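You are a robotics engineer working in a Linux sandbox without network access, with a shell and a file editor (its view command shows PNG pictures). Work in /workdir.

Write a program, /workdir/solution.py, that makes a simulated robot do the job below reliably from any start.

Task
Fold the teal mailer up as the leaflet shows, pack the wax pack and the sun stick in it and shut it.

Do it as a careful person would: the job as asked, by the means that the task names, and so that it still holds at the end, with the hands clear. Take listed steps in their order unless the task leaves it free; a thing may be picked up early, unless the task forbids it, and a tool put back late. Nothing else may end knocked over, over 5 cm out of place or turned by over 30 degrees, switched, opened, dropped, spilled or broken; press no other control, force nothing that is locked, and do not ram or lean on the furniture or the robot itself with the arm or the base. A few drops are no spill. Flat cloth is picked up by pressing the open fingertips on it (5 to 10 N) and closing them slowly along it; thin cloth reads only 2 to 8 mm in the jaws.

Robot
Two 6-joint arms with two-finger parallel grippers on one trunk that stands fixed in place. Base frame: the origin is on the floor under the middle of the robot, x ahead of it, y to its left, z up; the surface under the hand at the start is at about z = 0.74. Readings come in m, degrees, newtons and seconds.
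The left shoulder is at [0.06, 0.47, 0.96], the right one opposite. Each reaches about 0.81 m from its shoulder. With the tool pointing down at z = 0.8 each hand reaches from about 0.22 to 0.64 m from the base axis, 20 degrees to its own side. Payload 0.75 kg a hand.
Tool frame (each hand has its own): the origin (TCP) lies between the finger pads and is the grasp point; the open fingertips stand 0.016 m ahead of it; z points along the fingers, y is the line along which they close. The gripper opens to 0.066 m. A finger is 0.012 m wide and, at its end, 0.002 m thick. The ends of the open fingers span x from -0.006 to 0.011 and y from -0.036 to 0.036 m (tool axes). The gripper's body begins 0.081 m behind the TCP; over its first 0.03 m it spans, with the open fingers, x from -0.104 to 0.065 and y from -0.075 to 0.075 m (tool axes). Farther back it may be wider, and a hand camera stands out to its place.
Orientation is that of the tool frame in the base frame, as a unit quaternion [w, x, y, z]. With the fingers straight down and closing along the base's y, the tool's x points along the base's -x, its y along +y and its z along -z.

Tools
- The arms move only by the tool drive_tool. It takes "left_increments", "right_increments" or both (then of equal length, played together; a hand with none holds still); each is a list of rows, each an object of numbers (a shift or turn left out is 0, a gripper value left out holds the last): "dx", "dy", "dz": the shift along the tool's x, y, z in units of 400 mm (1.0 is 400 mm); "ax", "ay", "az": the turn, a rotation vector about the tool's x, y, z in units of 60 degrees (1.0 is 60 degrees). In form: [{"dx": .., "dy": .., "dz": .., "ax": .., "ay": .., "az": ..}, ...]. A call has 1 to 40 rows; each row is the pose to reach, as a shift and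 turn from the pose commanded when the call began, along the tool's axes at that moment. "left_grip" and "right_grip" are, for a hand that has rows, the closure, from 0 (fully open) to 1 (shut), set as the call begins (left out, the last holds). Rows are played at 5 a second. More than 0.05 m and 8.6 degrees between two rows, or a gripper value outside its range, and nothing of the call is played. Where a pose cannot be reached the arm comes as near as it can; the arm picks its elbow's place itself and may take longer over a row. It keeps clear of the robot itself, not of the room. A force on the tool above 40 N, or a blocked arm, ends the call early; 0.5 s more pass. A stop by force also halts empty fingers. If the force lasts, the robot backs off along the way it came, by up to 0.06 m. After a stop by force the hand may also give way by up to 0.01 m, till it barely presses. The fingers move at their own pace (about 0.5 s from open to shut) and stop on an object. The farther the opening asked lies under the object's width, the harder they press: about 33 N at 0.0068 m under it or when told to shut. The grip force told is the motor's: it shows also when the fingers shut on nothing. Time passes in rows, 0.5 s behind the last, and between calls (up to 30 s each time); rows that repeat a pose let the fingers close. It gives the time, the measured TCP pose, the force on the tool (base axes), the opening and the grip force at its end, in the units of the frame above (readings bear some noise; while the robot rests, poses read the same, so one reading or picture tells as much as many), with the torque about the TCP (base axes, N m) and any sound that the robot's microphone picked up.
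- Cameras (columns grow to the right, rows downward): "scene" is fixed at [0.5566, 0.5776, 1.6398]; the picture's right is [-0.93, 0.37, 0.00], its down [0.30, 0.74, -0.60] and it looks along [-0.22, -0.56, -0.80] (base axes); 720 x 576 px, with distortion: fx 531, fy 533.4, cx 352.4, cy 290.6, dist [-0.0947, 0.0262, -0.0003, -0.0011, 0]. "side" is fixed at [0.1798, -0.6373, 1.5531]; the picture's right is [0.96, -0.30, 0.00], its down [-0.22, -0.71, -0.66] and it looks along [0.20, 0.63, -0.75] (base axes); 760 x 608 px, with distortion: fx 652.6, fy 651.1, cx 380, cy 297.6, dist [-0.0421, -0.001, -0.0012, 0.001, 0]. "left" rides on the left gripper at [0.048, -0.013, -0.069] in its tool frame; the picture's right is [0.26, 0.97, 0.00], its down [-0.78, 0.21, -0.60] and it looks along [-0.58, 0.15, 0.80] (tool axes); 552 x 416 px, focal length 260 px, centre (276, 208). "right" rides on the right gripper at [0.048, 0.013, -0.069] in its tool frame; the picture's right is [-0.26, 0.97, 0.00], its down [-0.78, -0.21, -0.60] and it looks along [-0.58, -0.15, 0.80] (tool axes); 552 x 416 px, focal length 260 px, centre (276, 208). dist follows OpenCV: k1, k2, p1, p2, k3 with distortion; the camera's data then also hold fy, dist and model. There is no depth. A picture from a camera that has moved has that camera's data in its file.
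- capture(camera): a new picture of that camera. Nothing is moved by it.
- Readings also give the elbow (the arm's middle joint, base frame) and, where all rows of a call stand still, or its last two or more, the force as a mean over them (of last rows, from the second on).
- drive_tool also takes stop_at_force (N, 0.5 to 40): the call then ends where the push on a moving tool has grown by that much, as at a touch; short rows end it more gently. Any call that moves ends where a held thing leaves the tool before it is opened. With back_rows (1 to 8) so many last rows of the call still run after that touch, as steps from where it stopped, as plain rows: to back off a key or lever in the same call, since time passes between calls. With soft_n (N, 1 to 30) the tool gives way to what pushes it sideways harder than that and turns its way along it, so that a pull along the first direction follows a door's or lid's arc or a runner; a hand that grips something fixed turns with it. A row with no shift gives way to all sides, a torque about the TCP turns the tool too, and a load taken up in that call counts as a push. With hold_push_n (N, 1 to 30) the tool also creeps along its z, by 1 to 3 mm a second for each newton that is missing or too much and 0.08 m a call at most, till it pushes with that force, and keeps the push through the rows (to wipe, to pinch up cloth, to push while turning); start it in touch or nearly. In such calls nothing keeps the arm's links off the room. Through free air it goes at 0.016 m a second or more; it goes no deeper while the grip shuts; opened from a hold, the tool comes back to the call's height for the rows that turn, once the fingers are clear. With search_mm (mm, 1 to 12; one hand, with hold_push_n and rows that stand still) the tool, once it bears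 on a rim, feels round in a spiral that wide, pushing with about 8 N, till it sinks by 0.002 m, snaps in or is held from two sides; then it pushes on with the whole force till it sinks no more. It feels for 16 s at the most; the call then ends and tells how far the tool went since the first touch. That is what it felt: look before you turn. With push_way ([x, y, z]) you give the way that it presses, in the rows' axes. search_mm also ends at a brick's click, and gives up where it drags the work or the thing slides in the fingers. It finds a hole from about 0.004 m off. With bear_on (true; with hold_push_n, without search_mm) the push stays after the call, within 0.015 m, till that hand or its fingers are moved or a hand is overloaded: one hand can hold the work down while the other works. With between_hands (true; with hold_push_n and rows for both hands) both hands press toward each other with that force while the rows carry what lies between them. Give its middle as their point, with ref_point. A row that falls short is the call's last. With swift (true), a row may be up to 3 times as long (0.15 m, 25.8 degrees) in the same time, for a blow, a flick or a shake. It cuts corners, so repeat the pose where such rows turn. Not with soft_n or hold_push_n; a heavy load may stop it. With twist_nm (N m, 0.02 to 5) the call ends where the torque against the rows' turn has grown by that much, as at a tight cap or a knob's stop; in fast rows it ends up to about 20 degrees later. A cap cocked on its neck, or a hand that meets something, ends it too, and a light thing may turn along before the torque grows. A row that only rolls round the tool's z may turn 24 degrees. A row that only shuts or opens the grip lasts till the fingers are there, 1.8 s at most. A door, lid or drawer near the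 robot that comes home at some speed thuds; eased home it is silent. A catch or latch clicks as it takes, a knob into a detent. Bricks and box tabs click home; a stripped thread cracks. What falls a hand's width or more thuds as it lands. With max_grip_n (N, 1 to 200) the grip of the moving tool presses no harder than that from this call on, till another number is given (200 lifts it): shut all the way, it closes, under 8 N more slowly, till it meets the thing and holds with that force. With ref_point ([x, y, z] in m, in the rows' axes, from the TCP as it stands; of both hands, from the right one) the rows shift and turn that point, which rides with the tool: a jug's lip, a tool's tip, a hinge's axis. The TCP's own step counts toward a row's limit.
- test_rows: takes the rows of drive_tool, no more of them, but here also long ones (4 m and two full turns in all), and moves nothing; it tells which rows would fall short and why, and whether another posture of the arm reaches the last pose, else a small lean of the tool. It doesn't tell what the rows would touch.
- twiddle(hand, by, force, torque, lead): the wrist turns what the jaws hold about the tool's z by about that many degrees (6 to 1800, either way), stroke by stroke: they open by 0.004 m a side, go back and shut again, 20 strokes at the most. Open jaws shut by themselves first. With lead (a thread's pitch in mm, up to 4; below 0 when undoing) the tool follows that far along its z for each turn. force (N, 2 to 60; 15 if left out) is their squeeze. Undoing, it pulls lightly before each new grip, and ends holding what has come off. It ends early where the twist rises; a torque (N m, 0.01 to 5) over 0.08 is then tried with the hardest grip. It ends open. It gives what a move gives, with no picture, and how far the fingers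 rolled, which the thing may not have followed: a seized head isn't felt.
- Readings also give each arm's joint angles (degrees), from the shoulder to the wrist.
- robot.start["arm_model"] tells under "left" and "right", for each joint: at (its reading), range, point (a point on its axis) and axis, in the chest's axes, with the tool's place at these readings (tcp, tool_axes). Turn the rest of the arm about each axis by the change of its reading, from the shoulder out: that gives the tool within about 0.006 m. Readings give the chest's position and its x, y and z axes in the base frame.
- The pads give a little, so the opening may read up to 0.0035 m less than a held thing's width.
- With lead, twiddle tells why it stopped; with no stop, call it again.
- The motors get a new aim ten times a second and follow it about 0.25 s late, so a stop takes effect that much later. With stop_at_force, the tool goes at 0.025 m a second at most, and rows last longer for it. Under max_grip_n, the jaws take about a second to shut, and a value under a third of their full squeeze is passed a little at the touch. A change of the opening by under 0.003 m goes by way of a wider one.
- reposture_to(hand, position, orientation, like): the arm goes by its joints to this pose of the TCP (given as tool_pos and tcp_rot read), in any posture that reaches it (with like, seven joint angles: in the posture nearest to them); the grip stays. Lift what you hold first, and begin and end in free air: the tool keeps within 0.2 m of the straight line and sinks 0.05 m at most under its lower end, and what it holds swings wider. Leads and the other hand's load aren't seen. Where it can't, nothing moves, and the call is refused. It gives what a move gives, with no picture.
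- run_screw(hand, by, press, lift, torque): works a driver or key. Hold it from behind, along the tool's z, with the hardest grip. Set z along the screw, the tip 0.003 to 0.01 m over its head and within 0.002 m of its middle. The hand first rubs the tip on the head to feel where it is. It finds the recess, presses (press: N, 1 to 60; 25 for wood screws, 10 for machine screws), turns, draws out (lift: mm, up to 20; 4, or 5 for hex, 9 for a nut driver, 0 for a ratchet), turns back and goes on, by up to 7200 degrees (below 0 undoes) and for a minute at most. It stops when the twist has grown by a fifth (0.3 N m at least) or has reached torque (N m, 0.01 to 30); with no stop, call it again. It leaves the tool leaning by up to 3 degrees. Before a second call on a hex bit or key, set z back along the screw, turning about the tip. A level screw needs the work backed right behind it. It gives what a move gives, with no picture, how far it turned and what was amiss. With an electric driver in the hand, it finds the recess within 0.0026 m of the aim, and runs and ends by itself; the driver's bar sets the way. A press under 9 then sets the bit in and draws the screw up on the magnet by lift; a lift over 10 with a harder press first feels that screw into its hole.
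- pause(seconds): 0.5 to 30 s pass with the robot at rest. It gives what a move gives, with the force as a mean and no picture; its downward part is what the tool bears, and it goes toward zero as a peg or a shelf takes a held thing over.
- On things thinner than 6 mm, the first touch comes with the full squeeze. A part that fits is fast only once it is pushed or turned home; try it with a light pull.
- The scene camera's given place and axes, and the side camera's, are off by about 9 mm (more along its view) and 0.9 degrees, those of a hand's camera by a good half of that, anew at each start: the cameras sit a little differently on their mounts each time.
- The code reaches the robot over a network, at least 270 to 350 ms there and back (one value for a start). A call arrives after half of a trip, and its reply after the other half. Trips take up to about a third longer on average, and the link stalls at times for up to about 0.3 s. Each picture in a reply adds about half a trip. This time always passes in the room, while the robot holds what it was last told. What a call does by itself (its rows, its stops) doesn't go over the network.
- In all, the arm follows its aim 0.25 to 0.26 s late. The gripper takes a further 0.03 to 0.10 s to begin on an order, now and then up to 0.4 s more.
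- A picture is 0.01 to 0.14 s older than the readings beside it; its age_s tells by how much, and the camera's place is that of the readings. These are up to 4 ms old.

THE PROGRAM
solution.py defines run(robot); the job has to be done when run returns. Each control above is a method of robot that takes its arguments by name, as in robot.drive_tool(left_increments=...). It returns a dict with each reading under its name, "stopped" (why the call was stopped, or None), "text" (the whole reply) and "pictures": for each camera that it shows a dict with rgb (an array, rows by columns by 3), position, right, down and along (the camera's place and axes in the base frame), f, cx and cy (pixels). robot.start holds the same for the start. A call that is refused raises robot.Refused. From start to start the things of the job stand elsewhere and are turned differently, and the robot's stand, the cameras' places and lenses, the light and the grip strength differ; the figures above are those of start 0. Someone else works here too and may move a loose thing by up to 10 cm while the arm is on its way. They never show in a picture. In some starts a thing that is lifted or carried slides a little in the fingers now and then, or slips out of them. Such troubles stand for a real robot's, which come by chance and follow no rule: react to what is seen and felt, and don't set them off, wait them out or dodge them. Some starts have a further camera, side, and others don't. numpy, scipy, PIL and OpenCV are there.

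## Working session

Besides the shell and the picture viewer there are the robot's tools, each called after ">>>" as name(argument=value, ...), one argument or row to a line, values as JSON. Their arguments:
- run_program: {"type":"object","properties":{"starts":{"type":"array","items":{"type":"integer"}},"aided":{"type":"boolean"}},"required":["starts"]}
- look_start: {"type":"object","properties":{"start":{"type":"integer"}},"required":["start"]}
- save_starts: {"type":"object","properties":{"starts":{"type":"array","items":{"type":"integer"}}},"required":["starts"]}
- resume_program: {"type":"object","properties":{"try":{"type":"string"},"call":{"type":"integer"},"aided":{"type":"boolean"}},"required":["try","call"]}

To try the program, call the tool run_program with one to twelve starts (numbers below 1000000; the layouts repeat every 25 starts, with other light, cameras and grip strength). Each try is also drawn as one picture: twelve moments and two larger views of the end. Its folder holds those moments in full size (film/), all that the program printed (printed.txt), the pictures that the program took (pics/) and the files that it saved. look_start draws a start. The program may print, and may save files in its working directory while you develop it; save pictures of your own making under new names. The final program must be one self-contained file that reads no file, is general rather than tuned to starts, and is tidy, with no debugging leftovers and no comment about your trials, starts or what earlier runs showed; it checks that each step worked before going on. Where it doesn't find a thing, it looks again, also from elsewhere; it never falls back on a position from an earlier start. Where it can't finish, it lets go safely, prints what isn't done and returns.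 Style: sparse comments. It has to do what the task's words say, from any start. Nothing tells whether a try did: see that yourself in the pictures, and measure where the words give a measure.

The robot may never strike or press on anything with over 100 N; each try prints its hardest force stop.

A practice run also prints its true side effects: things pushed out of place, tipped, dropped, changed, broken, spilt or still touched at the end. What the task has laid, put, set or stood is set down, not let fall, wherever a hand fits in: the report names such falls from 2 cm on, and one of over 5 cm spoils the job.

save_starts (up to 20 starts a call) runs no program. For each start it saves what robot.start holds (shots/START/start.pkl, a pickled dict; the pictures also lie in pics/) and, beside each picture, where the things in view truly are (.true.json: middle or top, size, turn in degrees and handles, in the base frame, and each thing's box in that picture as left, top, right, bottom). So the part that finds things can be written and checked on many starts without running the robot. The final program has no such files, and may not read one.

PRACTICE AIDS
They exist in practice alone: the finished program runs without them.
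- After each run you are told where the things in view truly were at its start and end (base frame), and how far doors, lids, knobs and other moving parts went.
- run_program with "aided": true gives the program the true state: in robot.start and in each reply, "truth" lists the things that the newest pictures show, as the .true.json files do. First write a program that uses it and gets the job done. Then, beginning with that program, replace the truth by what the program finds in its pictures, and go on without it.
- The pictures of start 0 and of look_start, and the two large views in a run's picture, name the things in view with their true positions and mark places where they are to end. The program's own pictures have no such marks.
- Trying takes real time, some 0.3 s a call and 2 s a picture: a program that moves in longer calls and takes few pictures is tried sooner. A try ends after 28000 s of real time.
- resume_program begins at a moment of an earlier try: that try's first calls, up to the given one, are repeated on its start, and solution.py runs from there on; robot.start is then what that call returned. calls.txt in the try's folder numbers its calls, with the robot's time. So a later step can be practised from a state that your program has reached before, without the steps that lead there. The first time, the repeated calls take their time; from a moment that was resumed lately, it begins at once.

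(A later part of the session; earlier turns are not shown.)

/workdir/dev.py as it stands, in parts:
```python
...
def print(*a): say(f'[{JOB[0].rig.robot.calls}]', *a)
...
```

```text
truly, at the end (base frame, m): teal mailer middle [0.4, -0.02, 0.741], turned -90.0 degrees; teal mailer left wall top middle [0.399, 0.06, 0.804], turned to 91.4 degrees (shut 90.0, open 0.0); teal mailer right wall top middle [0.4, -0.101, 0.804], turned to 94.2 degrees (shut 90.0, open 0.0); teal mailer left outer wall middle [0.399, 0.063, 0.773], turned to 89.6 degrees (shut 90.0, open 0.0); teal mailer left front ear middle [0.369, 0.06, 0.773], turned to 89.4 degrees (shut 90.0, open 0.0); teal mailer left inner wall middle [0.399, 0.056, 0.774], turned to 88.0 degrees (shut 90.0, open 0.0); teal mailer right outer wall middle [0.4, -0.104, 0.773], turned to 89.6 degrees (shut 90.0, open 0.0); teal mailer left lid wing middle [0.401, 0.05, 0.779], turned to 93.9 degrees (shut 90.0, open 0.0); teal mailer right front ear middle [0.37, -0.101, 0.773], turned to 89.4 degrees (shut 90.0, open 0.0); teal mailer right inner wall middle [0.4, -0.097, 0.773], turned to 85.1 degrees (shut 90.0, open 0.0); teal mailer right lid wing middle [0.402, -0.092, 0.779], turned to 91.8 degrees (shut 90.0, open 0.0); teal mailer lid middle [0.4, -0.02, 0.802], turned to 91.5 degrees (shut 90.0, open 0.0); teal mailer tuck flap middle [0.353, -0.021, 0.772], turned to 88.0 degrees (shut 90.0, open 0.0); teal mailer front wall middle [0.348, -0.021, 0.773], turned to 84.6 degrees (shut 90.0, open 0.0); teal mailer back wall middle [0.448, -0.02, 0.773], turned to 91.2 degrees (shut 90.0, open 0.0); leaflet middle [0.719, 0.0, 0.873], turned -90.0 degrees
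truly, parts that move: teal mailer tuck flap turns from 90 (shut) to 0 (open) degrees: -0 at the start, -0.6 to 117.3 on the way, 88 at the end; teal mailer lid turns from 90 (shut) to 0 (open) degrees: -0 at the start, -6.2 to 91.6 on the way, 91.5 at the end; teal mailer right lid wing turns from 90 (shut) to 0 (open) degrees: 0 at the start, -1 to 172 on the way, 91.8 at the end; teal mailer left lid wing turns from 90 (shut) to 0 (open) degrees: 0 at the start, -1.4 to 172 on the way, 93.9 at the end; teal mailer back wall turns from 90 (shut) to 0 (open) degrees: -0 at the start, -0.1 to 91.2 on the way, 91.2 at the end; teal mailer right back ear turns from 90 (shut) to 0 (open) degrees: 0 at the start, -31.8 to 171 on the way, 89.4 at the end; teal mailer left back ear turns from 90 (shut) to 0 (open) degrees: 0 at the start, -31.8 to 171.9 on the way, 89.4 at the end; teal mailer front wall turns from 90 (shut) to 0 (open) degrees: 0 at the start, 0 to 144.6 on the way, 84.6 at the end
making room for the sun stick: the sun stick is no longer there
The mailer is folded, packed and shut.

start 506: the program ran to its end; ended at 1581 s after 642 calls; force stops 0; side effects: none; picture: runs/086_start506/film.png
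truly, at the start (base frame, m): teal mailer middle [0.37, 0.003, 0.741], turned -113.0 degrees; wax pack middle [0.418, 0.376, 0.75], turned -17.0 degrees; teal mailer inside top [0.373, 0.001, 0.743], turned -113.0 degrees; sun stick middle [0.482, -0.311, 0.749], turned -20.0 degrees; teal mailer left front ear middle [0.336, 0.127, 0.741], turned to -0.0 degrees (shut 90.0, open 0.0); teal mailer left outer wall middle [0.414, 0.109, 0.741], turned to -0.0 degrees (shut 90.0, open 0.0); teal mailer front wall middle [0.296, 0.034, 0.741], turned to 0.0 degrees (shut 90.0, open 0.0); teal mailer left wall top middle [0.428, 0.141, 0.741], turned to -0.0 degrees (shut 90.0, open 0.0); teal mailer left inner wall middle [0.441, 0.172, 0.741], turned to -0.0 degrees (shut 90.0, open 0.0); teal mailer left back ear middle [0.482, 0.065, 0.741], turned to 0.0 degrees (shut 90.0, open 0.0); teal mailer right wall top middle [0.312, -0.135, 0.741], turned to -0.0 degrees (shut 90.0, open 0.0); teal mailer right inner wall middle [0.298, -0.167, 0.741], turned to -0.0 degrees (shut 90.0, open 0.0); teal mailer right outer wall middle [0.325, -0.103, 0.741], turned to -0.0 degrees (shut 90.0, open 0.0); teal mailer back wall middle [0.444, -0.029, 0.741], turned to -0.0 degrees (shut 90.0, open 0.0); teal mailer right back ear middle [0.403, -0.121, 0.741], turned to 0.0 degrees (shut 90.0, open 0.0); teal mailer right front ear middle [0.258, -0.06, 0.741], turned to -0.0 degrees (shut 90.0, open 0.0)
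truly, at the end (base frame, m): teal mailer middle [0.406, -0.006, 0.741], turned -89.0 degrees; teal mailer left wall top middle [0.405, 0.074, 0.804], turned to 92.2 degrees (shut 90.0, open 0.0); teal mailer right wall top middle [0.407, -0.086, 0.804], turned to 90.6 degrees (shut 90.0, open 0.0); teal mailer left outer wall middle [0.405, 0.077, 0.773], turned to 89.6 degrees (shut 90.0, open 0.0); teal mailer left front ear middle [0.375, 0.074, 0.773], turned to 89.4 degrees (shut 90.0, open 0.0); teal mailer left inner wall middle [0.406, 0.07, 0.774], turned to 87.1 degrees (shut 90.0, open 0.0); teal mailer right outer wall middle [0.408, -0.09, 0.773], turned to 89.6 degrees (shut 90.0, open 0.0); teal mailer right inner wall middle [0.407, -0.082, 0.774], turned to 88.7 degrees (shut 90.0, open 0.0); teal mailer lid middle [0.407, -0.006, 0.802], turned to 91.5 degrees (shut 90.0, open 0.0); teal mailer tuck flap middle [0.36, -0.007, 0.772], turned to 88.0 degrees (shut 90.0, open 0.0); teal mailer front wall middle [0.355, -0.007, 0.773], turned to 85.3 degrees (shut 90.0, open 0.0); teal mailer back wall middle [0.455, -0.005, 0.773], turned to 91.2 degrees (shut 90.0, open 0.0)
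truly, parts that move: teal mailer left front ear turns from 90 (shut) to 0 (open) degrees: -0 at the start, -19.9 to 164.9 on the way, 89.4 at the end; teal mailer left outer wall turns from 90 (shut) to 0 (open) degrees: -0 at the start, -0.8 to 90.6 on the way, 89.6 at the end; teal mailer front wall turns from 90 (shut) to 0 (open) degrees: 0 at the start, 0 to 145.2 on the way, 85.3 at the end; teal mailer left wall top turns from 90 (shut) to 0 (open) degrees: -0 at the start, -0.1 to 99.3 on the way, 92.2 at the end; teal mailer left inner wall turns from 90 (shut) to 0 (open) degrees: -0 at the start, -0 to 109 on the way, 87.1 at the end; teal mailer left back ear turns from 90 (shut) to 0 (open) degrees: 0 at the start, -33.1 to 170.1 on the way, 89.4 at the end; teal mailer right wall top turns from 90 (shut) to 0 (open) degrees: -0 at the start, -0 to 91.8 on the way, 90.6 at the end; teal mailer right inner wall turns from 90 (shut) to 0 (open) degrees: -0 at the start, -0 to 108.3 on the way, 88.7 at the end
The mailer is folded, packed and shut.

start 507: the program ran to its end; ended at 1595 s after 680 calls; force stops 0; side effects: none; picture: runs/086_start507/film.png
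truly, at the start (base frame, m): teal mailer middle [0.373, -0.065, 0.741], turned -49.0 degrees; wax pack middle [0.264, 0.235, 0.75], turned 61.0 degrees; teal mailer inside top [0.376, -0.063, 0.743], turned -49.0 degrees; sun stick middle [0.417, -0.315, 0.749], turned -53.0 degrees; teal mailer right front ear middle [0.381, -0.194, 0.741], turned to -0.0 degrees (shut 90.0, open 0.0); teal mailer left back ear middle [0.365, 0.063, 0.741], turned to 0.0 degrees (shut 90.0, open 0.0); teal mailer left wall top middle [0.274, 0.047, 0.741], turned to -0.0 degrees (shut 90.0, open 0.0); teal mailer left inner wall middle [0.251, 0.072, 0.741], turned to -0.0 degrees (shut 90.0, open 0.0); teal mailer left outer wall middle [0.297, 0.021, 0.741], turned to -0.0 degrees (shut 90.0, open 0.0); teal mailer left lid wing middle [0.429, 0.111, 0.741], turned to 0.0 degrees (shut 90.0, open 0.0); teal mailer front wall middle [0.313, -0.118, 0.741], turned to 0.0 degrees (shut 90.0, open 0.0); teal mailer right outer wall middle [0.449, -0.151, 0.741], turned to -0.0 degrees (shut 90.0, open 0.0); teal mailer right wall top middle [0.472, -0.178, 0.741], turned to -0.0 degrees (shut 90.0, open 0.0); teal mailer right inner wall middle [0.495, -0.203, 0.741], turned to -0.0 degrees (shut 90.0, open 0.0); teal mailer back wall middle [0.433, -0.012, 0.741], turned to -0.0 degrees (shut 90.0, open 0.0); teal mailer lid middle [0.492, 0.04, 0.741], turned to -0.0 degrees (shut 90.0, open 0.0)
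truly, at the end (base frame, m): teal mailer middle [0.405, -0.002, 0.741], turned -93.0 degrees; teal mailer left wall top middle [0.41, 0.078, 0.804], turned to 94.0 degrees (shut 90.0, open 0.0); teal mailer right wall top middle [0.4, -0.082, 0.804], turned to 91.1 degrees (shut 90.0, open 0.0); teal mailer left outer wall middle [0.41, 0.081, 0.773], turned to 89.6 degrees (shut 90.0, open 0.0); teal mailer left front ear middle [0.38, 0.08, 0.773], turned to 89.4 degrees (shut 90.0, open 0.0); teal mailer left inner wall middle [0.41, 0.074, 0.773], turned to 85.4 degrees (shut 90.0, open 0.0); teal mailer left lid wing middle [0.411, 0.068, 0.779], turned to 93.1 degrees (shut 90.0, open 0.0); teal mailer right outer wall middle [0.4, -0.086, 0.773], turned to 89.6 degrees (shut 90.0, open 0.0); teal mailer right front ear middle [0.371, -0.08, 0.773], turned to 89.9 degrees (shut 90.0, open 0.0); teal mailer right inner wall middle [0.401, -0.078, 0.774], turned to 88.3 degrees (shut 90.0, open 0.0); teal mailer lid middle [0.405, -0.002, 0.802], turned to 91.5 degrees (shut 90.0, open 0.0); teal mailer tuck flap middle [0.359, 0.001, 0.772], turned to 88.0 degrees (shut 90.0, open 0.0); teal mailer front wall middle [0.354, 0.001, 0.773], turned to 85.7 degrees (shut 90.0, open 0.0); teal mailer back wall middle [0.453, -0.005, 0.773], turned to 91.2 degrees (shut 90.0, open 0.0); leaflet middle [0.768, -0.113, 0.873], turned -85.0 degrees
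truly, parts that move: teal mailer right front ear turns from 90 (shut) to 0 (open) degrees: -0 at the start, -19.7 to 159.1 on the way, 89.9 at the end; teal mailer left back ear turns from 90 (shut) to 0 (open) degrees: 0 at the start, -30.7 to 168.6 on the way, 89.4 at the end; teal mailer left wall top turns from 90 (shut) to 0 (open) degrees: -0 at the start, -0.4 to 99.2 on the way, 94 at the end; teal mailer left inner wall turns from 90 (shut) to 0 (open) degrees: -0 at the start, -0 to 108.9 on the way, 85.4 at the end; teal mailer left outer wall turns from 90 (shut) to 0 (open) degrees: -0 at the start, -1.7 to 90.6 on the way, 89.6 at the end; teal mailer left lid wing turns from 90 (shut) to 0 (open) degrees: 0 at the start, 0 to 172 on the way, 93.1 at the end; teal mailer front wall turns from 90 (shut) to 0 (open) degrees: 0 at the start, 0 to 145.2 on the way, 85.7 at the end; teal mailer right outer wall turns from 90 (shut) to 0 (open) degrees: -0 at the start, -0.1 to 90.6 on the way, 89.6 at the end
The mailer is folded, packed and shut.

start 508: the program ran to its end; ended at 1552 s after 696 calls; force stops 0; side effects: none; picture: runs/086_start508/film.png
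truly, at the start (base frame, m): teal mailer middle [0.435, -0.075, 0.741], turned 27.0 degrees; wax pack middle [0.614, 0.245, 0.75], turned -149.0 degrees; teal mailer inside top [0.433, -0.072, 0.743], turned 27.0 degrees; sun stick middle [0.434, -0.28, 0.749], turned 159.0 degrees; teal mailer left front ear middle [0.38, -0.192, 0.741], turned to -0.0 degrees (shut 90.0, open 0.0); teal mailer left outer wall middle [0.332, -0.127, 0.741], turned to -0.0 degrees (shut 90.0, open 0.0); teal mailer left wall top middle [0.301, -0.143, 0.741], turned to -0.0 degrees (shut 90.0, open 0.0); teal mailer tuck flap middle [0.328, 0.134, 0.741], turned to -0.0 degrees (shut 90.0, open 0.0); teal mailer left inner wall middle [0.271, -0.159, 0.741], turned to -0.0 degrees (shut 90.0, open 0.0); teal mailer front wall middle [0.471, -0.147, 0.741], turned to 0.0 degrees (shut 90.0, open 0.0); teal mailer lid middle [0.362, 0.067, 0.741], turned to -0.0 degrees (shut 90.0, open 0.0); teal mailer left lid wing middle [0.278, 0.023, 0.741], turned to 0.0 degrees (shut 90.0, open 0.0); teal mailer right lid wing middle [0.447, 0.11, 0.741], turned to 0.0 degrees (shut 90.0, open 0.0); teal mailer left back ear middle [0.309, -0.051, 0.741], turned to 0.0 degrees (shut 90.0, open 0.0); teal mailer back wall middle [0.398, -0.003, 0.741], turned to -0.0 degrees (shut 90.0, open 0.0); teal mailer right back ear middle [0.489, 0.041, 0.741], turned to 0.0 degrees (shut 90.0, open 0.0)
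truly, at the end (base frame, m): teal mailer middle [0.381, -0.002, 0.741], turned -87.0 degrees; teal mailer left wall top middle [0.376, 0.078, 0.805], turned to 88.7 degrees (shut 90.0, open 0.0); teal mailer right wall top middle [0.385, -0.082, 0.804], turned to 94.4 degrees (shut 90.0, open 0.0); teal mailer left outer wall middle [0.376, 0.081, 0.773], turned to 89.6 degrees (shut 90.0, open 0.0); teal mailer left front ear middle [0.347, 0.076, 0.773], turned to 89.4 degrees (shut 90.0, open 0.0); teal mailer left inner wall middle [0.376, 0.074, 0.774], turned to 90.6 degrees (shut 90.0, open 0.0); teal mailer left lid wing middle [0.379, 0.068, 0.779], turned to 93.4 degrees (shut 90.0, open 0.0); teal mailer right front ear middle [0.356, -0.084, 0.773], turned to 89.4 degrees (shut 90.0, open 0.0); teal mailer right outer wall middle [0.385, -0.086, 0.773], turned to 89.6 degrees (shut 90.0, open 0.0); teal mailer right inner wall middle [0.385, -0.079, 0.773], turned to 84.9 degrees (shut 90.0, open 0.0); teal mailer right lid wing middle [0.387, -0.074, 0.779], turned to 90.7 degrees (shut 90.0, open 0.0); teal mailer lid middle [0.381, -0.002, 0.802], turned to 91.5 degrees (shut 90.0, open 0.0); teal mailer tuck flap middle [0.334, -0.005, 0.772], turned to 88.1 degrees (shut 90.0, open 0.0); teal mailer front wall middle [0.33, -0.005, 0.773], turned to 86.5 degrees (shut 90.0, open 0.0); teal mailer back wall middle [0.429, 0.0, 0.773], turned to 91.2 degrees (shut 90.0, open 0.0)
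truly, parts that move: teal mailer left front ear turns from 90 (shut) to 0 (open) degrees: -0 at the start, -21.1 to 160.6 on the way, 89.4 at the end; teal mailer left outer wall turns from 90 (shut) to 0 (open) degrees: -0 at the start, -0.9 to 90.7 on the way, 89.6 at the end; teal mailer left wall top turns from 90 (shut) to 0 (open) degrees: -0 at the start, -0 to 99 on the way, 88.7 at the end; teal mailer tuck flap turns from 90 (shut) to 0 (open) degrees: -0 at the start, -0.4 to 116.9 on the way, 88.1 at the end; teal mailer left inner wall turns from 90 (shut) to 0 (open) degrees: -0 at the start, -0 to 108.7 on the way, 90.6 at the end; teal mailer front wall turns from 90 (shut) to 0 (open) degrees: 0 at the start, 0 to 145.7 on the way, 86.5 at the end; teal mailer lid turns from 90 (shut) to 0 (open) degrees: -0 at the start, -5.8 to 91.6 on the way, 91.5 at the end; teal mailer left lid wing turns from 90 (shut) to 0 (open) degrees: 0 at the start, -0.3 to 172 on the way, 93.4 at the end
The mailer is folded, packed and shut.

start 509: the program ran to its end; ended at 1456 s after 669 calls; force stops 0; side effects: none; picture: runs/086_start509/film.png
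truly, at the start (base frame, m): teal mailer middle [0.384, 0.02, 0.741], turned -50.0 degrees; wax pack middle [0.471, 0.31, 0.75], turned 126.0 degrees; teal mailer inside top [0.388, 0.023, 0.743], turned -50.0 degrees; sun stick middle [0.416, -0.298, 0.749], turned 167.0 degrees; teal mailer left lid wing middle [0.444, 0.196, 0.741], turned to 0.0 degrees (shut 90.0, open 0.0); teal mailer left back ear middle [0.379, 0.148, 0.741], turned to 0.0 degrees (shut 90.0, open 0.0); teal mailer left wall top middle [0.287, 0.134, 0.741], turned to -0.0 degrees (shut 90.0, open 0.0); teal mailer lid middle [0.506, 0.124, 0.741], turned to -0.0 degrees (shut 90.0, open 0.0); teal mailer left inner wall middle [0.265, 0.16, 0.741], turned to -0.0 degrees (shut 90.0, open 0.0); teal mailer left outer wall middle [0.31, 0.108, 0.741], turned to -0.0 degrees (shut 90.0, open 0.0); teal mailer back wall middle [0.446, 0.072, 0.741], turned to -0.0 degrees (shut 90.0, open 0.0); teal mailer tuck flap middle [0.563, 0.172, 0.741], turned to -0.0 degrees (shut 90.0, open 0.0); teal mailer right front ear middle [0.39, -0.108, 0.741], turned to -0.0 degrees (shut 90.0, open 0.0); teal mailer front wall middle [0.324, -0.032, 0.741], turned to 0.0 degrees (shut 90.0, open 0.0); teal mailer right outer wall middle [0.459, -0.067, 0.741], turned to -0.0 degrees (shut 90.0, open 0.0); teal mailer left front ear middle [0.259, 0.046, 0.741], turned to -0.0 degrees (shut 90.0, open 0.0)
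truly, at the end (base frame, m): teal mailer middle [0.404, -0.013, 0.741], turned -95.0 degrees; teal mailer left wall top middle [0.411, 0.066, 0.804], turned to 94.6 degrees (shut 90.0, open 0.0); teal mailer right wall top middle [0.397, -0.093, 0.805], turned to 87.4 degrees (shut 90.0, open 0.0); teal mailer left front ear middle [0.381, 0.069, 0.773], turned to 89.4 degrees (shut 90.0, open 0.0); teal mailer left outer wall middle [0.411, 0.07, 0.773], turned to 89.6 degrees (shut 90.0, open 0.0); teal mailer left inner wall middle [0.411, 0.063, 0.773], turned to 84.8 degrees (shut 90.0, open 0.0); teal mailer right outer wall middle [0.397, -0.097, 0.773], turned to 89.6 degrees (shut 90.0, open 0.0); teal mailer right front ear middle [0.367, -0.091, 0.773], turned to 89.4 degrees (shut 90.0, open 0.0); teal mailer right inner wall middle [0.398, -0.09, 0.774], turned to 92.0 degrees (shut 90.0, open 0.0); teal mailer lid middle [0.404, -0.013, 0.802], turned to 91.5 degrees (shut 90.0, open 0.0); teal mailer tuck flap middle [0.358, -0.009, 0.772], turned to 88.0 degrees (shut 90.0, open 0.0); teal mailer front wall middle [0.353, -0.009, 0.773], turned to 84.8 degrees (shut 90.0, open 0.0); teal mailer back wall middle [0.452, -0.018, 0.773], turned to 91.2 degrees (shut 90.0, open 0.0); leaflet middle [0.79, 0.153, 0.873], turned -101.0 degrees
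truly, parts that move: teal mailer left lid wing turns from 90 (shut) to 0 (open) degrees: 0 at the start, 0 to 172 on the way, 91.2 at the end; teal mailer left back ear turns from 90 (shut) to 0 (open) degrees: 0 at the start, -27.8 to 169.5 on the way, 89.4 at the end; teal mailer left wall top turns from 90 (shut) to 0 (open) degrees: -0 at the start, -0 to 99.4 on the way, 94.6 at the end; teal mailer lid turns from 90 (shut) to 0 (open) degrees: -0 at the start, -5.6 to 91.6 on the way, 91.5 at the end; teal mailer left inner wall turns from 90 (shut) to 0 (open) degrees: -0 at the start, -0 to 108.8 on the way, 84.8 at the end; teal mailer left outer wall turns from 90 (shut) to 0 (open) degrees: -0 at the start, -3.3 to 90.7 on the way, 89.6 at the end; teal mailer back wall turns from 90 (shut) to 0 (open) degrees: -0 at the start, -0.1 to 91.2 on the way, 91.2 at the end; teal mailer tuck flap turns from 90 (shut) to 0 (open) degrees: -0 at the start, -0.3 to 117 on the way, 88 at the end
The mailer is folded, packed and shut.

start 510: the program ran to its end; ended at 1461 s after 622 calls; force stops 0; side effects: none; picture: runs/086_start510/film.png
truly, at the start (base frame, m): teal mailer middle [0.383, 0.054, 0.741], turned 161.0 degrees; wax pack middle [0.406, 0.37, 0.75], turned 40.0 degrees; teal mailer inside top [0.382, 0.05, 0.743], turned 161.0 degrees; sun stick middle [0.439, -0.327, 0.749], turned -51.0 degrees; teal mailer left lid wing middle [0.421, -0.127, 0.741], turned to 0.0 degrees (shut 90.0, open 0.0); teal mailer tuck flap middle [0.307, -0.168, 0.741], turned to -0.0 degrees (shut 90.0, open 0.0); teal mailer lid middle [0.331, -0.097, 0.741], turned to -0.0 degrees (shut 90.0, open 0.0); teal mailer left back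 ear middle [0.453, -0.054, 0.741], turned to 0.0 degrees (shut 90.0, open 0.0); teal mailer right front ear middle [0.313, 0.162, 0.741], turned to -0.0 degrees (shut 90.0, open 0.0); teal mailer back wall middle [0.357, -0.022, 0.741], turned to -0.0 degrees (shut 90.0, open 0.0); teal mailer right outer wall middle [0.274, 0.091, 0.741], turned to -0.0 degrees (shut 90.0, open 0.0); teal mailer front wall middle [0.409, 0.13, 0.741], turned to 0.0 degrees (shut 90.0, open 0.0); teal mailer right wall top middle [0.241, 0.103, 0.741], turned to -0.0 degrees (shut 90.0, open 0.0); teal mailer right lid wing middle [0.241, -0.066, 0.741], turned to 0.0 degrees (shut 90.0, open 0.0); teal mailer right inner wall middle [0.209, 0.114, 0.741], turned to -0.0 degrees (shut 90.0, open 0.0); teal mailer right back ear middle [0.261, 0.012, 0.741], turned to 0.0 degrees (shut 90.0, open 0.0)
truly, at the end (base frame, m): teal mailer middle [0.395, -0.005, 0.741], turned -89.0 degrees; teal mailer left wall top middle [0.393, 0.076, 0.804], turned to 94.0 degrees (shut 90.0, open 0.0); teal mailer right wall top middle [0.397, -0.085, 0.805], turned to 89.0 degrees (shut 90.0, open 0.0); teal mailer left outer wall middle [0.393, 0.079, 0.773], turned to 89.6 degrees (shut 90.0, open 0.0); teal mailer left inner wall middle [0.393, 0.072, 0.773], turned to 85.3 degrees (shut 90.0, open 0.0); teal mailer left lid wing middle [0.395, 0.066, 0.779], turned to 93.4 degrees (shut 90.0, open 0.0); teal mailer right outer wall middle [0.398, -0.088, 0.773], turned to 89.6 degrees (shut 90.0, open 0.0); teal mailer right inner wall middle [0.397, -0.081, 0.774], turned to 90.3 degrees (shut 90.0, open 0.0); teal mailer lid middle [0.396, -0.005, 0.802], turned to 91.4 degrees (shut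 90.0, open 0.0); teal mailer front wall middle [0.345, -0.006, 0.773], turned to 87.7 degrees (shut 90.0, open 0.0); teal mailer back wall middle [0.444, -0.003, 0.773], turned to 91.2 degrees (shut 90.0, open 0.0); leaflet middle [0.756, 0.105, 0.873], turned -81.0 degrees
truly, parts that move: teal mailer left lid wing turns from 90 (shut) to 0 (open) degrees: 0 at the start, -0.6 to 172 on the way, 93.4 at the end; teal mailer tuck flap turns from 90 (shut) to 0 (open) degrees: -0 at the start, -0.5 to 116.5 on the way, 88.1 at the end; teal mailer lid turns from 90 (shut) to 0 (open) degrees: -0 at the start, -5 to 91.6 on the way, 91.4 at the end; teal mailer left back ear turns from 90 (shut) to 0 (open) degrees: 0 at the start, -30.1 to 169.3 on the way, 89.4 at the end; teal mailer right front ear turns from 90 (shut) to 0 (open) degrees: -0 at the start, -20 to 158.7 on the way, 89.4 at the end; teal mailer back wall turns from 90 (shut) to 0 (open) degrees: -0 at the start, -0.1 to 91.2 on the way, 91.2 at the end; teal mailer right outer wall turns from 90 (shut) to 0 (open) degrees: -0 at the start, -0.1 to 90.7 on the way, 89.6 at the end; teal mailer front wall turns from 90 (shut) to 0 (open) degrees: 0 at the start, -0.3 to 145.3 on the way, 87.7 at the end
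finding the mailer: the views of the flat mailer do not agree
The mailer is folded, packed and shut.

start 511: the program ran to its end; ended at 1576 s after 661 calls; force stops 0; side effects: none; picture: runs/086_start511/film.png
truly, at the start (base frame, m): teal mailer middle [0.347, -0.004, 0.741], turned -131.0 degrees; wax pack middle [0.392, 0.255, 0.75], turned 17.0 degrees; teal mailer inside top [0.35, -0.007, 0.743], turned -131.0 degrees; sun stick middle [0.348, -0.324, 0.749], turned -96.0 degrees; teal mailer right lid wing middle [0.405, -0.18, 0.741], turned to 0.0 degrees (shut 90.0, open 0.0); teal mailer right back ear middle [0.341, -0.132, 0.741], turned to 0.0 degrees (shut 90.0, open 0.0); teal mailer lid middle [0.468, -0.108, 0.741], turned to -0.0 degrees (shut 90.0, open 0.0); teal mailer back wall middle [0.408, -0.057, 0.741], turned to -0.0 degrees (shut 90.0, open 0.0); teal mailer right outer wall middle [0.272, -0.091, 0.741], turned to -0.0 degrees (shut 90.0, open 0.0); teal mailer right wall top middle [0.249, -0.118, 0.741], turned to -0.0 degrees (shut 90.0, open 0.0); teal mailer right inner wall middle [0.227, -0.143, 0.741], turned to -0.0 degrees (shut 90.0, open 0.0); teal mailer tuck flap middle [0.525, -0.158, 0.741], turned to -0.0 degrees (shut 90.0, open 0.0); teal mailer front wall middle [0.286, 0.048, 0.741], turned to 0.0 degrees (shut 90.0, open 0.0); teal mailer left front ear middle [0.354, 0.124, 0.741], turned to -0.0 degrees (shut 90.0, open 0.0); teal mailer right front ear middle [0.221, -0.029, 0.741], turned to -0.0 degrees (shut 90.0, open 0.0); teal mailer left lid wing middle [0.53, -0.036, 0.741], turned to 0.0 degrees (shut 90.0, open 0.0)
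truly, at the end (base frame, m): teal mailer middle [0.408, -0.005, 0.741], turned -87.0 degrees; teal mailer left wall top middle [0.403, 0.075, 0.805], turned to 87.6 degrees (shut 90.0, open 0.0); teal mailer right wall top middle [0.413, -0.085, 0.804], turned to 94.4 degrees (shut 90.0, open 0.0); teal mailer left outer wall middle [0.403, 0.078, 0.773], turned to 89.6 degrees (shut 90.0, open 0.0); teal mailer left inner wall middle [0.403, 0.071, 0.774], turned to 91.7 degrees (shut 90.0, open 0.0); teal mailer right outer wall middle [0.413, -0.089, 0.773], turned to 89.6 degrees (shut 90.0, open 0.0); teal mailer right inner wall middle [0.413, -0.081, 0.773], turned to 84.9 degrees (shut 90.0, open 0.0); teal mailer right lid wing middle [0.414, -0.077, 0.779], turned to 90.5 degrees (shut 90.0, open 0.0); teal mailer lid middle [0.408, -0.005, 0.802], turned to 91.5 degrees (shut 90.0, open 0.0); teal mailer tuck flap middle [0.362, -0.008, 0.772], turned to 88.1 degrees (shut 90.0, open 0.0); teal mailer front wall middle [0.358, -0.008, 0.773], turned to 88.6 degrees (shut 90.0, open 0.0); teal mailer back wall middle [0.456, -0.002, 0.773], turned to 91.2 degrees (shut 90.0, open 0.0); leaflet middle [0.742, 0.048, 0.873], turned -91.0 degrees
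truly, parts that move: teal mailer right lid wing turns from 90 (shut) to 0 (open) degrees: 0 at the start, -0.9 to 172 on the way, 90.5 at the end; teal mailer right back ear turns from 90 (shut) to 0 (open) degrees: 0 at the start, -28.2 to 172 on the way, 89.4 at the end; teal mailer lid turns from 90 (shut) to 0 (open) degrees: -0 at the start, -5.2 to 91.6 on the way, 91.5 at the end; teal mailer back wall turns from 90 (shut) to 0 (open) degrees: -0 at the start, -0.1 to 91.2 on the way, 91.2 at the end; teal mailer right outer wall turns from 90 (shut) to 0 (open) degrees: -0 at the start, -0.1 to 90.7 on the way, 89.6 at the end; teal mailer right wall top turns from 90 (shut) to 0 (open) degrees: -0 at the start, -1.5 to 99.2 on the way, 94.4 at the end; teal mailer right inner wall turns from 90 (shut) to 0 (open) degrees: -0 at the start, -0.6 to 108.8 on the way, 84.9 at the end; teal mailer tuck flap turns from 90 (shut) to 0 (open) degrees: -0 at the start, -0.5 to 116.9 on the way, 88.1 at the end
The mailer is folded, packed and shut.
```

```bash
cd /workdir; cat tmp/ends.py; python3 tmp/ends.py 086; python3 -c "
from PIL import Image; print(Image.open('tmp/m.png').size)"
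```

```text
"""ends.py run: for each start the hand's view after the last packing, and the last scene view"""
import sys,glob,json,cv2,numpy as np
W=266; T=[]
def crop(f,size):
    im=cv2.imread(f); d=json.load(open(f[:-4]+'.json')); p=np.array([0.40,-0.01,0.78])-d['position']; z=p@d['along']
    c=np.array([p@d['right'],p@d['down']])/z*d['f']+[d['cx'],d['cy']]; w=size/z*d['f']
    return cv2.warpAffine(im,np.array([[W/w,0,W/2-c[0]*W/w],[0,W/w,W*3/8-c[1]*W/w]]),(W,W*3//4),flags=cv2.INTER_CUBIC)
for d in sorted(glob.glob(f'/workdir/runs/{sys.argv[1]}*')):
    fs=sorted(glob.glob(d+'/pics/*.png'),key=lambda f:int(f.split('/')[-1].split('_')[0]))
    def above(f):
        if 'left' not in f and 'right' not in f: return False
        m=json.load(open(f[:-4]+'.json')); p=m['position']; return abs(p[1])<0.08 and 0.9<p[2]<0.95 and 0.38<p[0]<0.5
    pk=[f for f in fs if above(f)][-1]
    sc=[f for f in fs if 'scene' in f][-1]; sd=([f for f in fs if 'side' in f] or [sc])[-1]
    for im in (cv2.resize(cv2.imread(pk),(W,W*3//4),interpolation=cv2.INTER_AREA),crop(sc,0.32),crop(sd,0.32)):
        im=np.uint8(255*(im/255.)**0.7); cv2.putText(im,d.split('start')[-1],(2,12),0,0.45,(0,255,255),1); T.append(im)
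while len(T)%6: T.append(T[0]*0)
cv2.imwrite('/workdir/tmp/m.png',np.vstack([np.hstack(T[i:i+6]) for i in range(0,len(T),6)]))
(1596, 1194)
```

View /workdir/tmp/m.png

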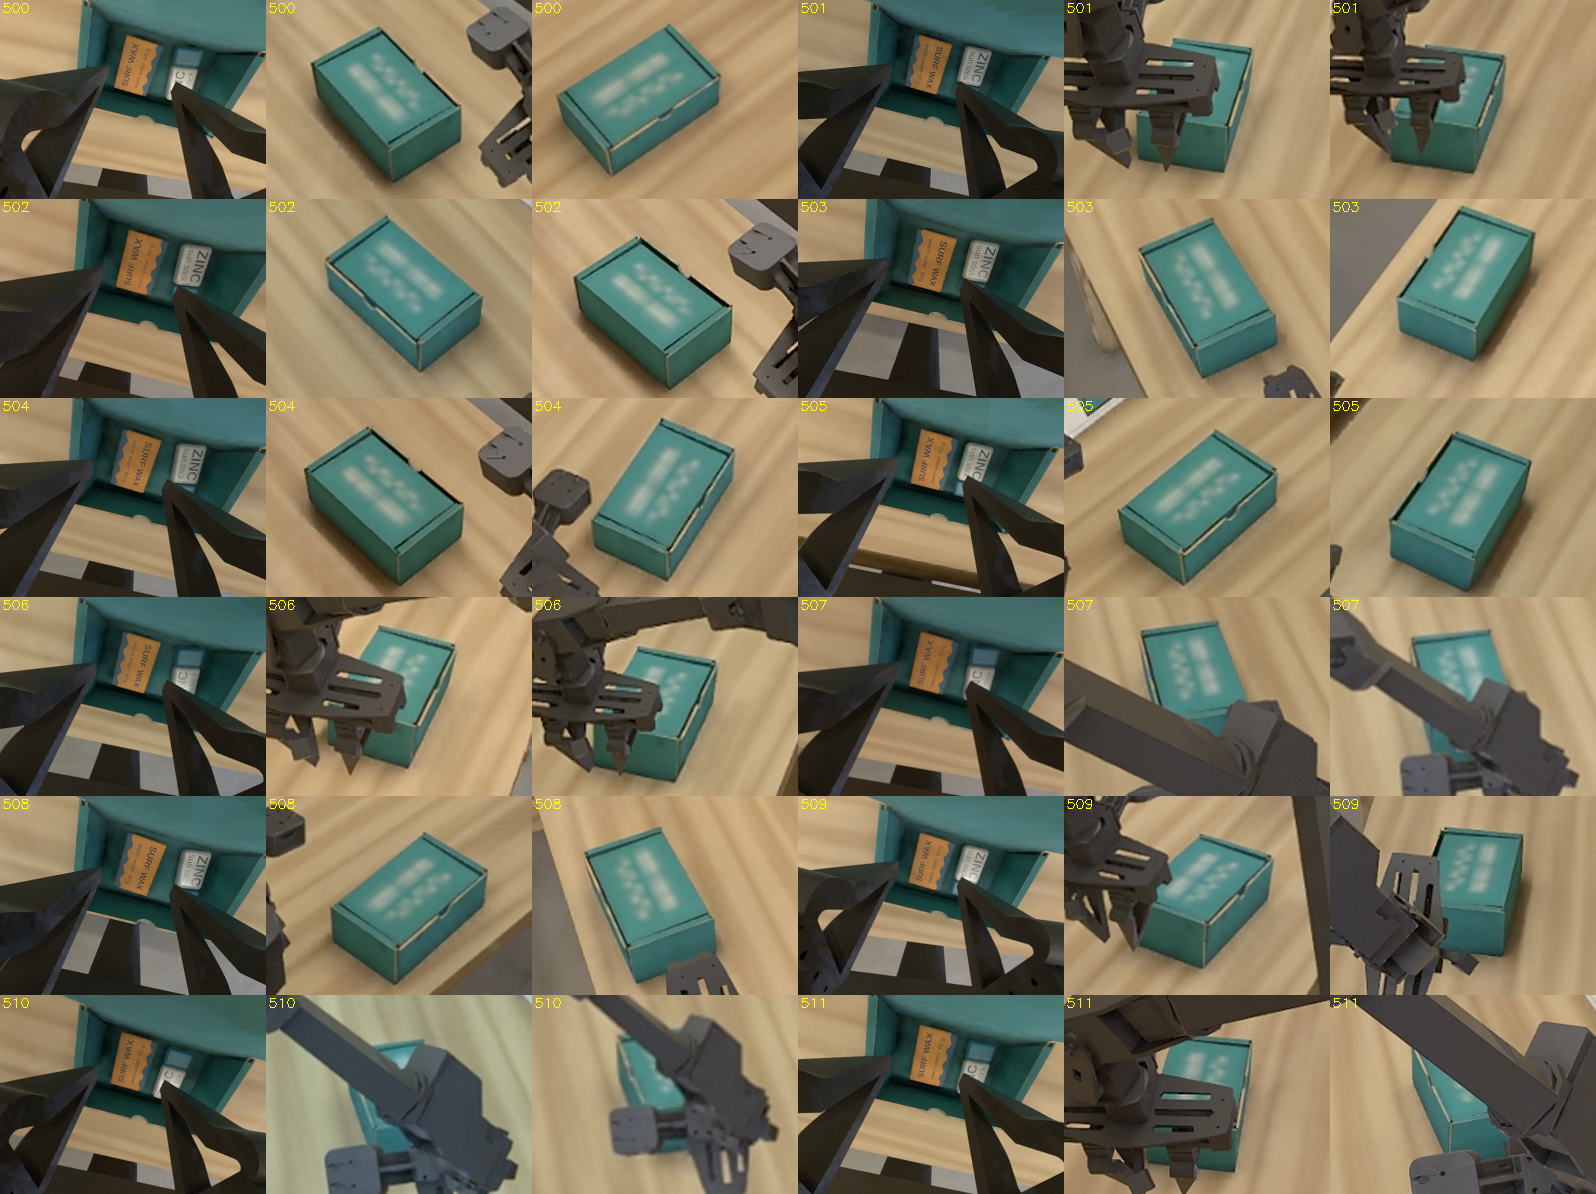

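>>> run_program(
  starts=[512,513,514,515,516,517,518,519,520,521,522,523],
)

```text
start 512: the program ran to its end; ended at 1464 s after 656 calls; force stops 0; side effects: none; picture: runs/087_start512/film.png
truly, at the start (base frame, m): teal mailer middle [0.444, -0.09, 0.741], turned 57.0 degrees; wax pack middle [0.294, 0.273, 0.75], turned 76.0 degrees; teal mailer inside top [0.44, -0.088, 0.743], turned 57.0 degrees; sun stick middle [0.488, -0.32, 0.749], turned -138.0 degrees; teal mailer right lid wing middle [0.363, 0.076, 0.741], turned to 0.0 degrees (shut 90.0, open 0.0); teal mailer lid middle [0.31, -0.003, 0.741], turned to -0.0 degrees (shut 90.0, open 0.0); teal mailer right back ear middle [0.433, 0.038, 0.741], turned to 0.0 degrees (shut 90.0, open 0.0); teal mailer tuck flap middle [0.248, 0.038, 0.741], turned to -0.0 degrees (shut 90.0, open 0.0); teal mailer back wall middle [0.376, -0.046, 0.741], turned to -0.0 degrees (shut 90.0, open 0.0); teal mailer left lid wing middle [0.259, -0.082, 0.741], turned to 0.0 degrees (shut 90.0, open 0.0); teal mailer right outer wall middle [0.507, 0.006, 0.741], turned to -0.0 degrees (shut 90.0, open 0.0); teal mailer right wall top middle [0.526, 0.035, 0.741], turned to -0.0 degrees (shut 90.0, open 0.0); teal mailer left wall top middle [0.362, -0.216, 0.741], turned to -0.0 degrees (shut 90.0, open 0.0); teal mailer left inner wall middle [0.343, -0.244, 0.741], turned to -0.0 degrees (shut 90.0, open 0.0); teal mailer left back ear middle [0.322, -0.132, 0.741], turned to 0.0 degrees (shut 90.0, open 0.0); teal mailer left outer wall middle [0.381, -0.186, 0.741], turned to -0.0 degrees (shut 90.0, open 0.0)
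truly, at the end (base frame, m): teal mailer middle [0.394, 0.002, 0.741], turned -89.0 degrees; teal mailer left wall top middle [0.393, 0.082, 0.804], turned to 91.5 degrees (shut 90.0, open 0.0); teal mailer right wall top middle [0.395, -0.079, 0.804], turned to 94.6 degrees (shut 90.0, open 0.0); teal mailer left outer wall middle [0.393, 0.085, 0.773], turned to 89.6 degrees (shut 90.0, open 0.0); teal mailer left front ear middle [0.363, 0.081, 0.773], turned to 89.4 degrees (shut 90.0, open 0.0); teal mailer left inner wall middle [0.393, 0.078, 0.774], turned to 87.8 degrees (shut 90.0, open 0.0); teal mailer right outer wall middle [0.396, -0.082, 0.773], turned to 89.6 degrees (shut 90.0, open 0.0); teal mailer right front ear middle [0.365, -0.079, 0.773], turned to 89.4 degrees (shut 90.0, open 0.0); teal mailer left lid wing middle [0.395, 0.072, 0.779], turned to 93.9 degrees (shut 90.0, open 0.0); teal mailer right inner wall middle [0.395, -0.075, 0.773], turned to 84.8 degrees (shut 90.0, open 0.0); teal mailer right lid wing middle [0.397, -0.07, 0.779], turned to 91.5 degrees (shut 90.0, open 0.0); teal mailer lid middle [0.394, 0.002, 0.802], turned to 91.5 degrees (shut 90.0, open 0.0); teal mailer tuck flap middle [0.348, 0.001, 0.772], turned to 88.0 degrees (shut 90.0, open 0.0); teal mailer front wall middle [0.342, 0.001, 0.773], turned to 84.8 degrees (shut 90.0, open 0.0); teal mailer back wall middle [0.443, 0.002, 0.773], turned to 91.2 degrees (shut 90.0, open 0.0); leaflet middle [0.791, 0.153, 0.873], turned -88.0 degrees
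truly, parts that move: teal mailer right lid wing turns from 90 (shut) to 0 (open) degrees: 0 at the start, -0.9 to 172 on the way, 91.5 at the end; teal mailer lid turns from 90 (shut) to 0 (open) degrees: -0 at the start, -6.3 to 91.6 on the way, 91.5 at the end; teal mailer right back ear turns from 90 (shut) to 0 (open) degrees: 0 at the start, -28.8 to 172 on the way, 89.4 at the end; teal mailer tuck flap turns from 90 (shut) to 0 (open) degrees: -0 at the start, -0.4 to 117.2 on the way, 88 at the end; teal mailer back wall turns from 90 (shut) to 0 (open) degrees: -0 at the start, -0 to 91.2 on the way, 91.2 at the end; teal mailer left lid wing turns from 90 (shut) to 0 (open) degrees: 0 at the start, 0 to 172 on the way, 93.9 at the end; teal mailer right outer wall turns from 90 (shut) to 0 (open) degrees: -0 at the start, -0.1 to 90.6 on the way, 89.6 at the end; teal mailer right wall top turns from 90 (shut) to 0 (open) degrees: -0 at the start, -0.4 to 98.6 on the way, 94.6 at the end
making room for the sun stick: the sun stick is no longer there
The mailer is folded, packed and shut.

start 513: the program ran to its end; ended at 1385 s after 625 calls; force stops 0; side effects: none; picture: runs/087_start513/film.png
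truly, at the start (base frame, m): teal mailer middle [0.379, -0.022, 0.741], turned -17.0 degrees; wax pack middle [0.382, 0.299, 0.75], turned 40.0 degrees; teal mailer inside top [0.38, -0.018, 0.743], turned -17.0 degrees; sun stick middle [0.454, -0.309, 0.749], turned 84.0 degrees; teal mailer left back ear middle [0.305, 0.083, 0.741], turned to 0.0 degrees (shut 90.0, open 0.0); teal mailer left lid wing middle [0.335, 0.158, 0.741], turned to 0.0 degrees (shut 90.0, open 0.0); teal mailer left wall top middle [0.235, 0.022, 0.741], turned to -0.0 degrees (shut 90.0, open 0.0); teal mailer left outer wall middle [0.269, 0.012, 0.741], turned to -0.0 degrees (shut 90.0, open 0.0); teal mailer left inner wall middle [0.203, 0.032, 0.741], turned to -0.0 degrees (shut 90.0, open 0.0); teal mailer front wall middle [0.355, -0.099, 0.741], turned to 0.0 degrees (shut 90.0, open 0.0); teal mailer right front ear middle [0.452, -0.128, 0.741], turned to -0.0 degrees (shut 90.0, open 0.0); teal mailer back wall middle [0.402, 0.055, 0.741], turned to -0.0 degrees (shut 90.0, open 0.0); teal mailer lid middle [0.426, 0.13, 0.741], turned to -0.0 degrees (shut 90.0, open 0.0); teal mailer left front ear middle [0.259, -0.068, 0.741], turned to -0.0 degrees (shut 90.0, open 0.0); teal mailer tuck flap middle [0.448, 0.202, 0.741], turned to -0.0 degrees (shut 90.0, open 0.0); teal mailer right outer wall middle [0.489, -0.056, 0.741], turned to -0.0 degrees (shut 90.0, open 0.0)
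truly, at the end (base frame, m): teal mailer middle [0.405, -0.014, 0.741], turned -88.0 degrees; teal mailer left wall top middle [0.401, 0.066, 0.804], turned to 94.1 degrees (shut 90.0, open 0.0); teal mailer right wall top middle [0.408, -0.094, 0.804], turned to 94.6 degrees (shut 90.0, open 0.0); teal mailer left outer wall middle [0.401, 0.069, 0.773], turned to 89.6 degrees (shut 90.0, open 0.0); teal mailer left inner wall middle [0.402, 0.062, 0.773], turned to 85.3 degrees (shut 90.0, open 0.0); teal mailer left lid wing middle [0.404, 0.057, 0.779], turned to 91.9 degrees (shut 90.0, open 0.0); teal mailer right outer wall middle [0.408, -0.097, 0.773], turned to 89.6 degrees (shut 90.0, open 0.0); teal mailer right inner wall middle [0.408, -0.09, 0.773], turned to 84.8 degrees (shut 90.0, open 0.0); teal mailer right lid wing middle [0.409, -0.085, 0.779], turned to 92.2 degrees (shut 90.0, open 0.0); teal mailer lid middle [0.405, -0.014, 0.802], turned to 91.5 degrees (shut 90.0, open 0.0); teal mailer tuck flap middle [0.358, -0.016, 0.772], turned to 88.1 degrees (shut 90.0, open 0.0); teal mailer front wall middle [0.355, -0.016, 0.773], turned to 88.1 degrees (shut 90.0, open 0.0); teal mailer back wall middle [0.453, -0.012, 0.773], turned to 91.2 degrees (shut 90.0, open 0.0); leaflet middle [0.773, -0.039, 0.873], turned -86.0 degrees
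truly, parts that move: teal mailer left back ear turns from 90 (shut) to 0 (open) degrees: 0 at the start, -27.8 to 168.8 on the way, 89.4 at the end; teal mailer left lid wing turns from 90 (shut) to 0 (open) degrees: 0 at the start, -0.5 to 172 on the way, 91.9 at the end; teal mailer left wall top turns from 90 (shut) to 0 (open) degrees: -0 at the start, -0 to 99.1 on the way, 94.1 at the end; teal mailer left outer wall turns from 90 (shut) to 0 (open) degrees: -0 at the start, -2.1 to 90.6 on the way, 89.6 at the end; teal mailer left inner wall turns from 90 (shut) to 0 (open) degrees: -0 at the start, -0 to 108.5 on the way, 85.3 at the end; teal mailer front wall turns from 90 (shut) to 0 (open) degrees: 0 at the start, 0 to 144.1 on the way, 88.1 at the end; teal mailer right front ear turns from 90 (shut) to 0 (open) degrees: -0 at the start, -16.9 to 158.6 on the way, 89.4 at the end; teal mailer back wall turns from 90 (shut) to 0 (open) degrees: -0 at the start, -0.1 to 91.2 on the way, 91.2 at the end
The mailer is folded, packed and shut.

start 514: the program ran to its end; ended at 1678 s after 699 calls; force stops 0; side effects: none; picture: runs/087_start514/film.png
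truly, at the start (base frame, m): teal mailer middle [0.352, 0.082, 0.741], turned -163.0 degrees; wax pack middle [0.597, 0.216, 0.75], turned 174.0 degrees; teal mailer inside top [0.353, 0.078, 0.743], turned -163.0 degrees; sun stick middle [0.345, -0.287, 0.749], turned -42.0 degrees; teal mailer right lid wing middle [0.307, -0.098, 0.741], turned to 0.0 degrees (shut 90.0, open 0.0); teal mailer lid middle [0.398, -0.071, 0.741], turned to -0.0 degrees (shut 90.0, open 0.0); teal mailer back wall middle [0.375, 0.005, 0.741], turned to -0.0 degrees (shut 90.0, open 0.0); teal mailer right back ear middle [0.278, -0.023, 0.741], turned to 0.0 degrees (shut 90.0, open 0.0); teal mailer tuck flap middle [0.42, -0.143, 0.741], turned to -0.0 degrees (shut 90.0, open 0.0); teal mailer left lid wing middle [0.489, -0.043, 0.741], turned to 0.0 degrees (shut 90.0, open 0.0); teal mailer front wall middle [0.328, 0.158, 0.741], turned to 0.0 degrees (shut 90.0, open 0.0); teal mailer left front ear middle [0.425, 0.187, 0.741], turned to -0.0 degrees (shut 90.0, open 0.0); teal mailer right outer wall middle [0.242, 0.048, 0.741], turned to -0.0 degrees (shut 90.0, open 0.0); teal mailer left back ear middle [0.472, 0.036, 0.741], turned to 0.0 degrees (shut 90.0, open 0.0); teal mailer right wall top middle [0.208, 0.038, 0.741], turned to -0.0 degrees (shut 90.0, open 0.0); teal mailer right inner wall middle [0.176, 0.028, 0.741], turned to -0.0 degrees (shut 90.0, open 0.0)
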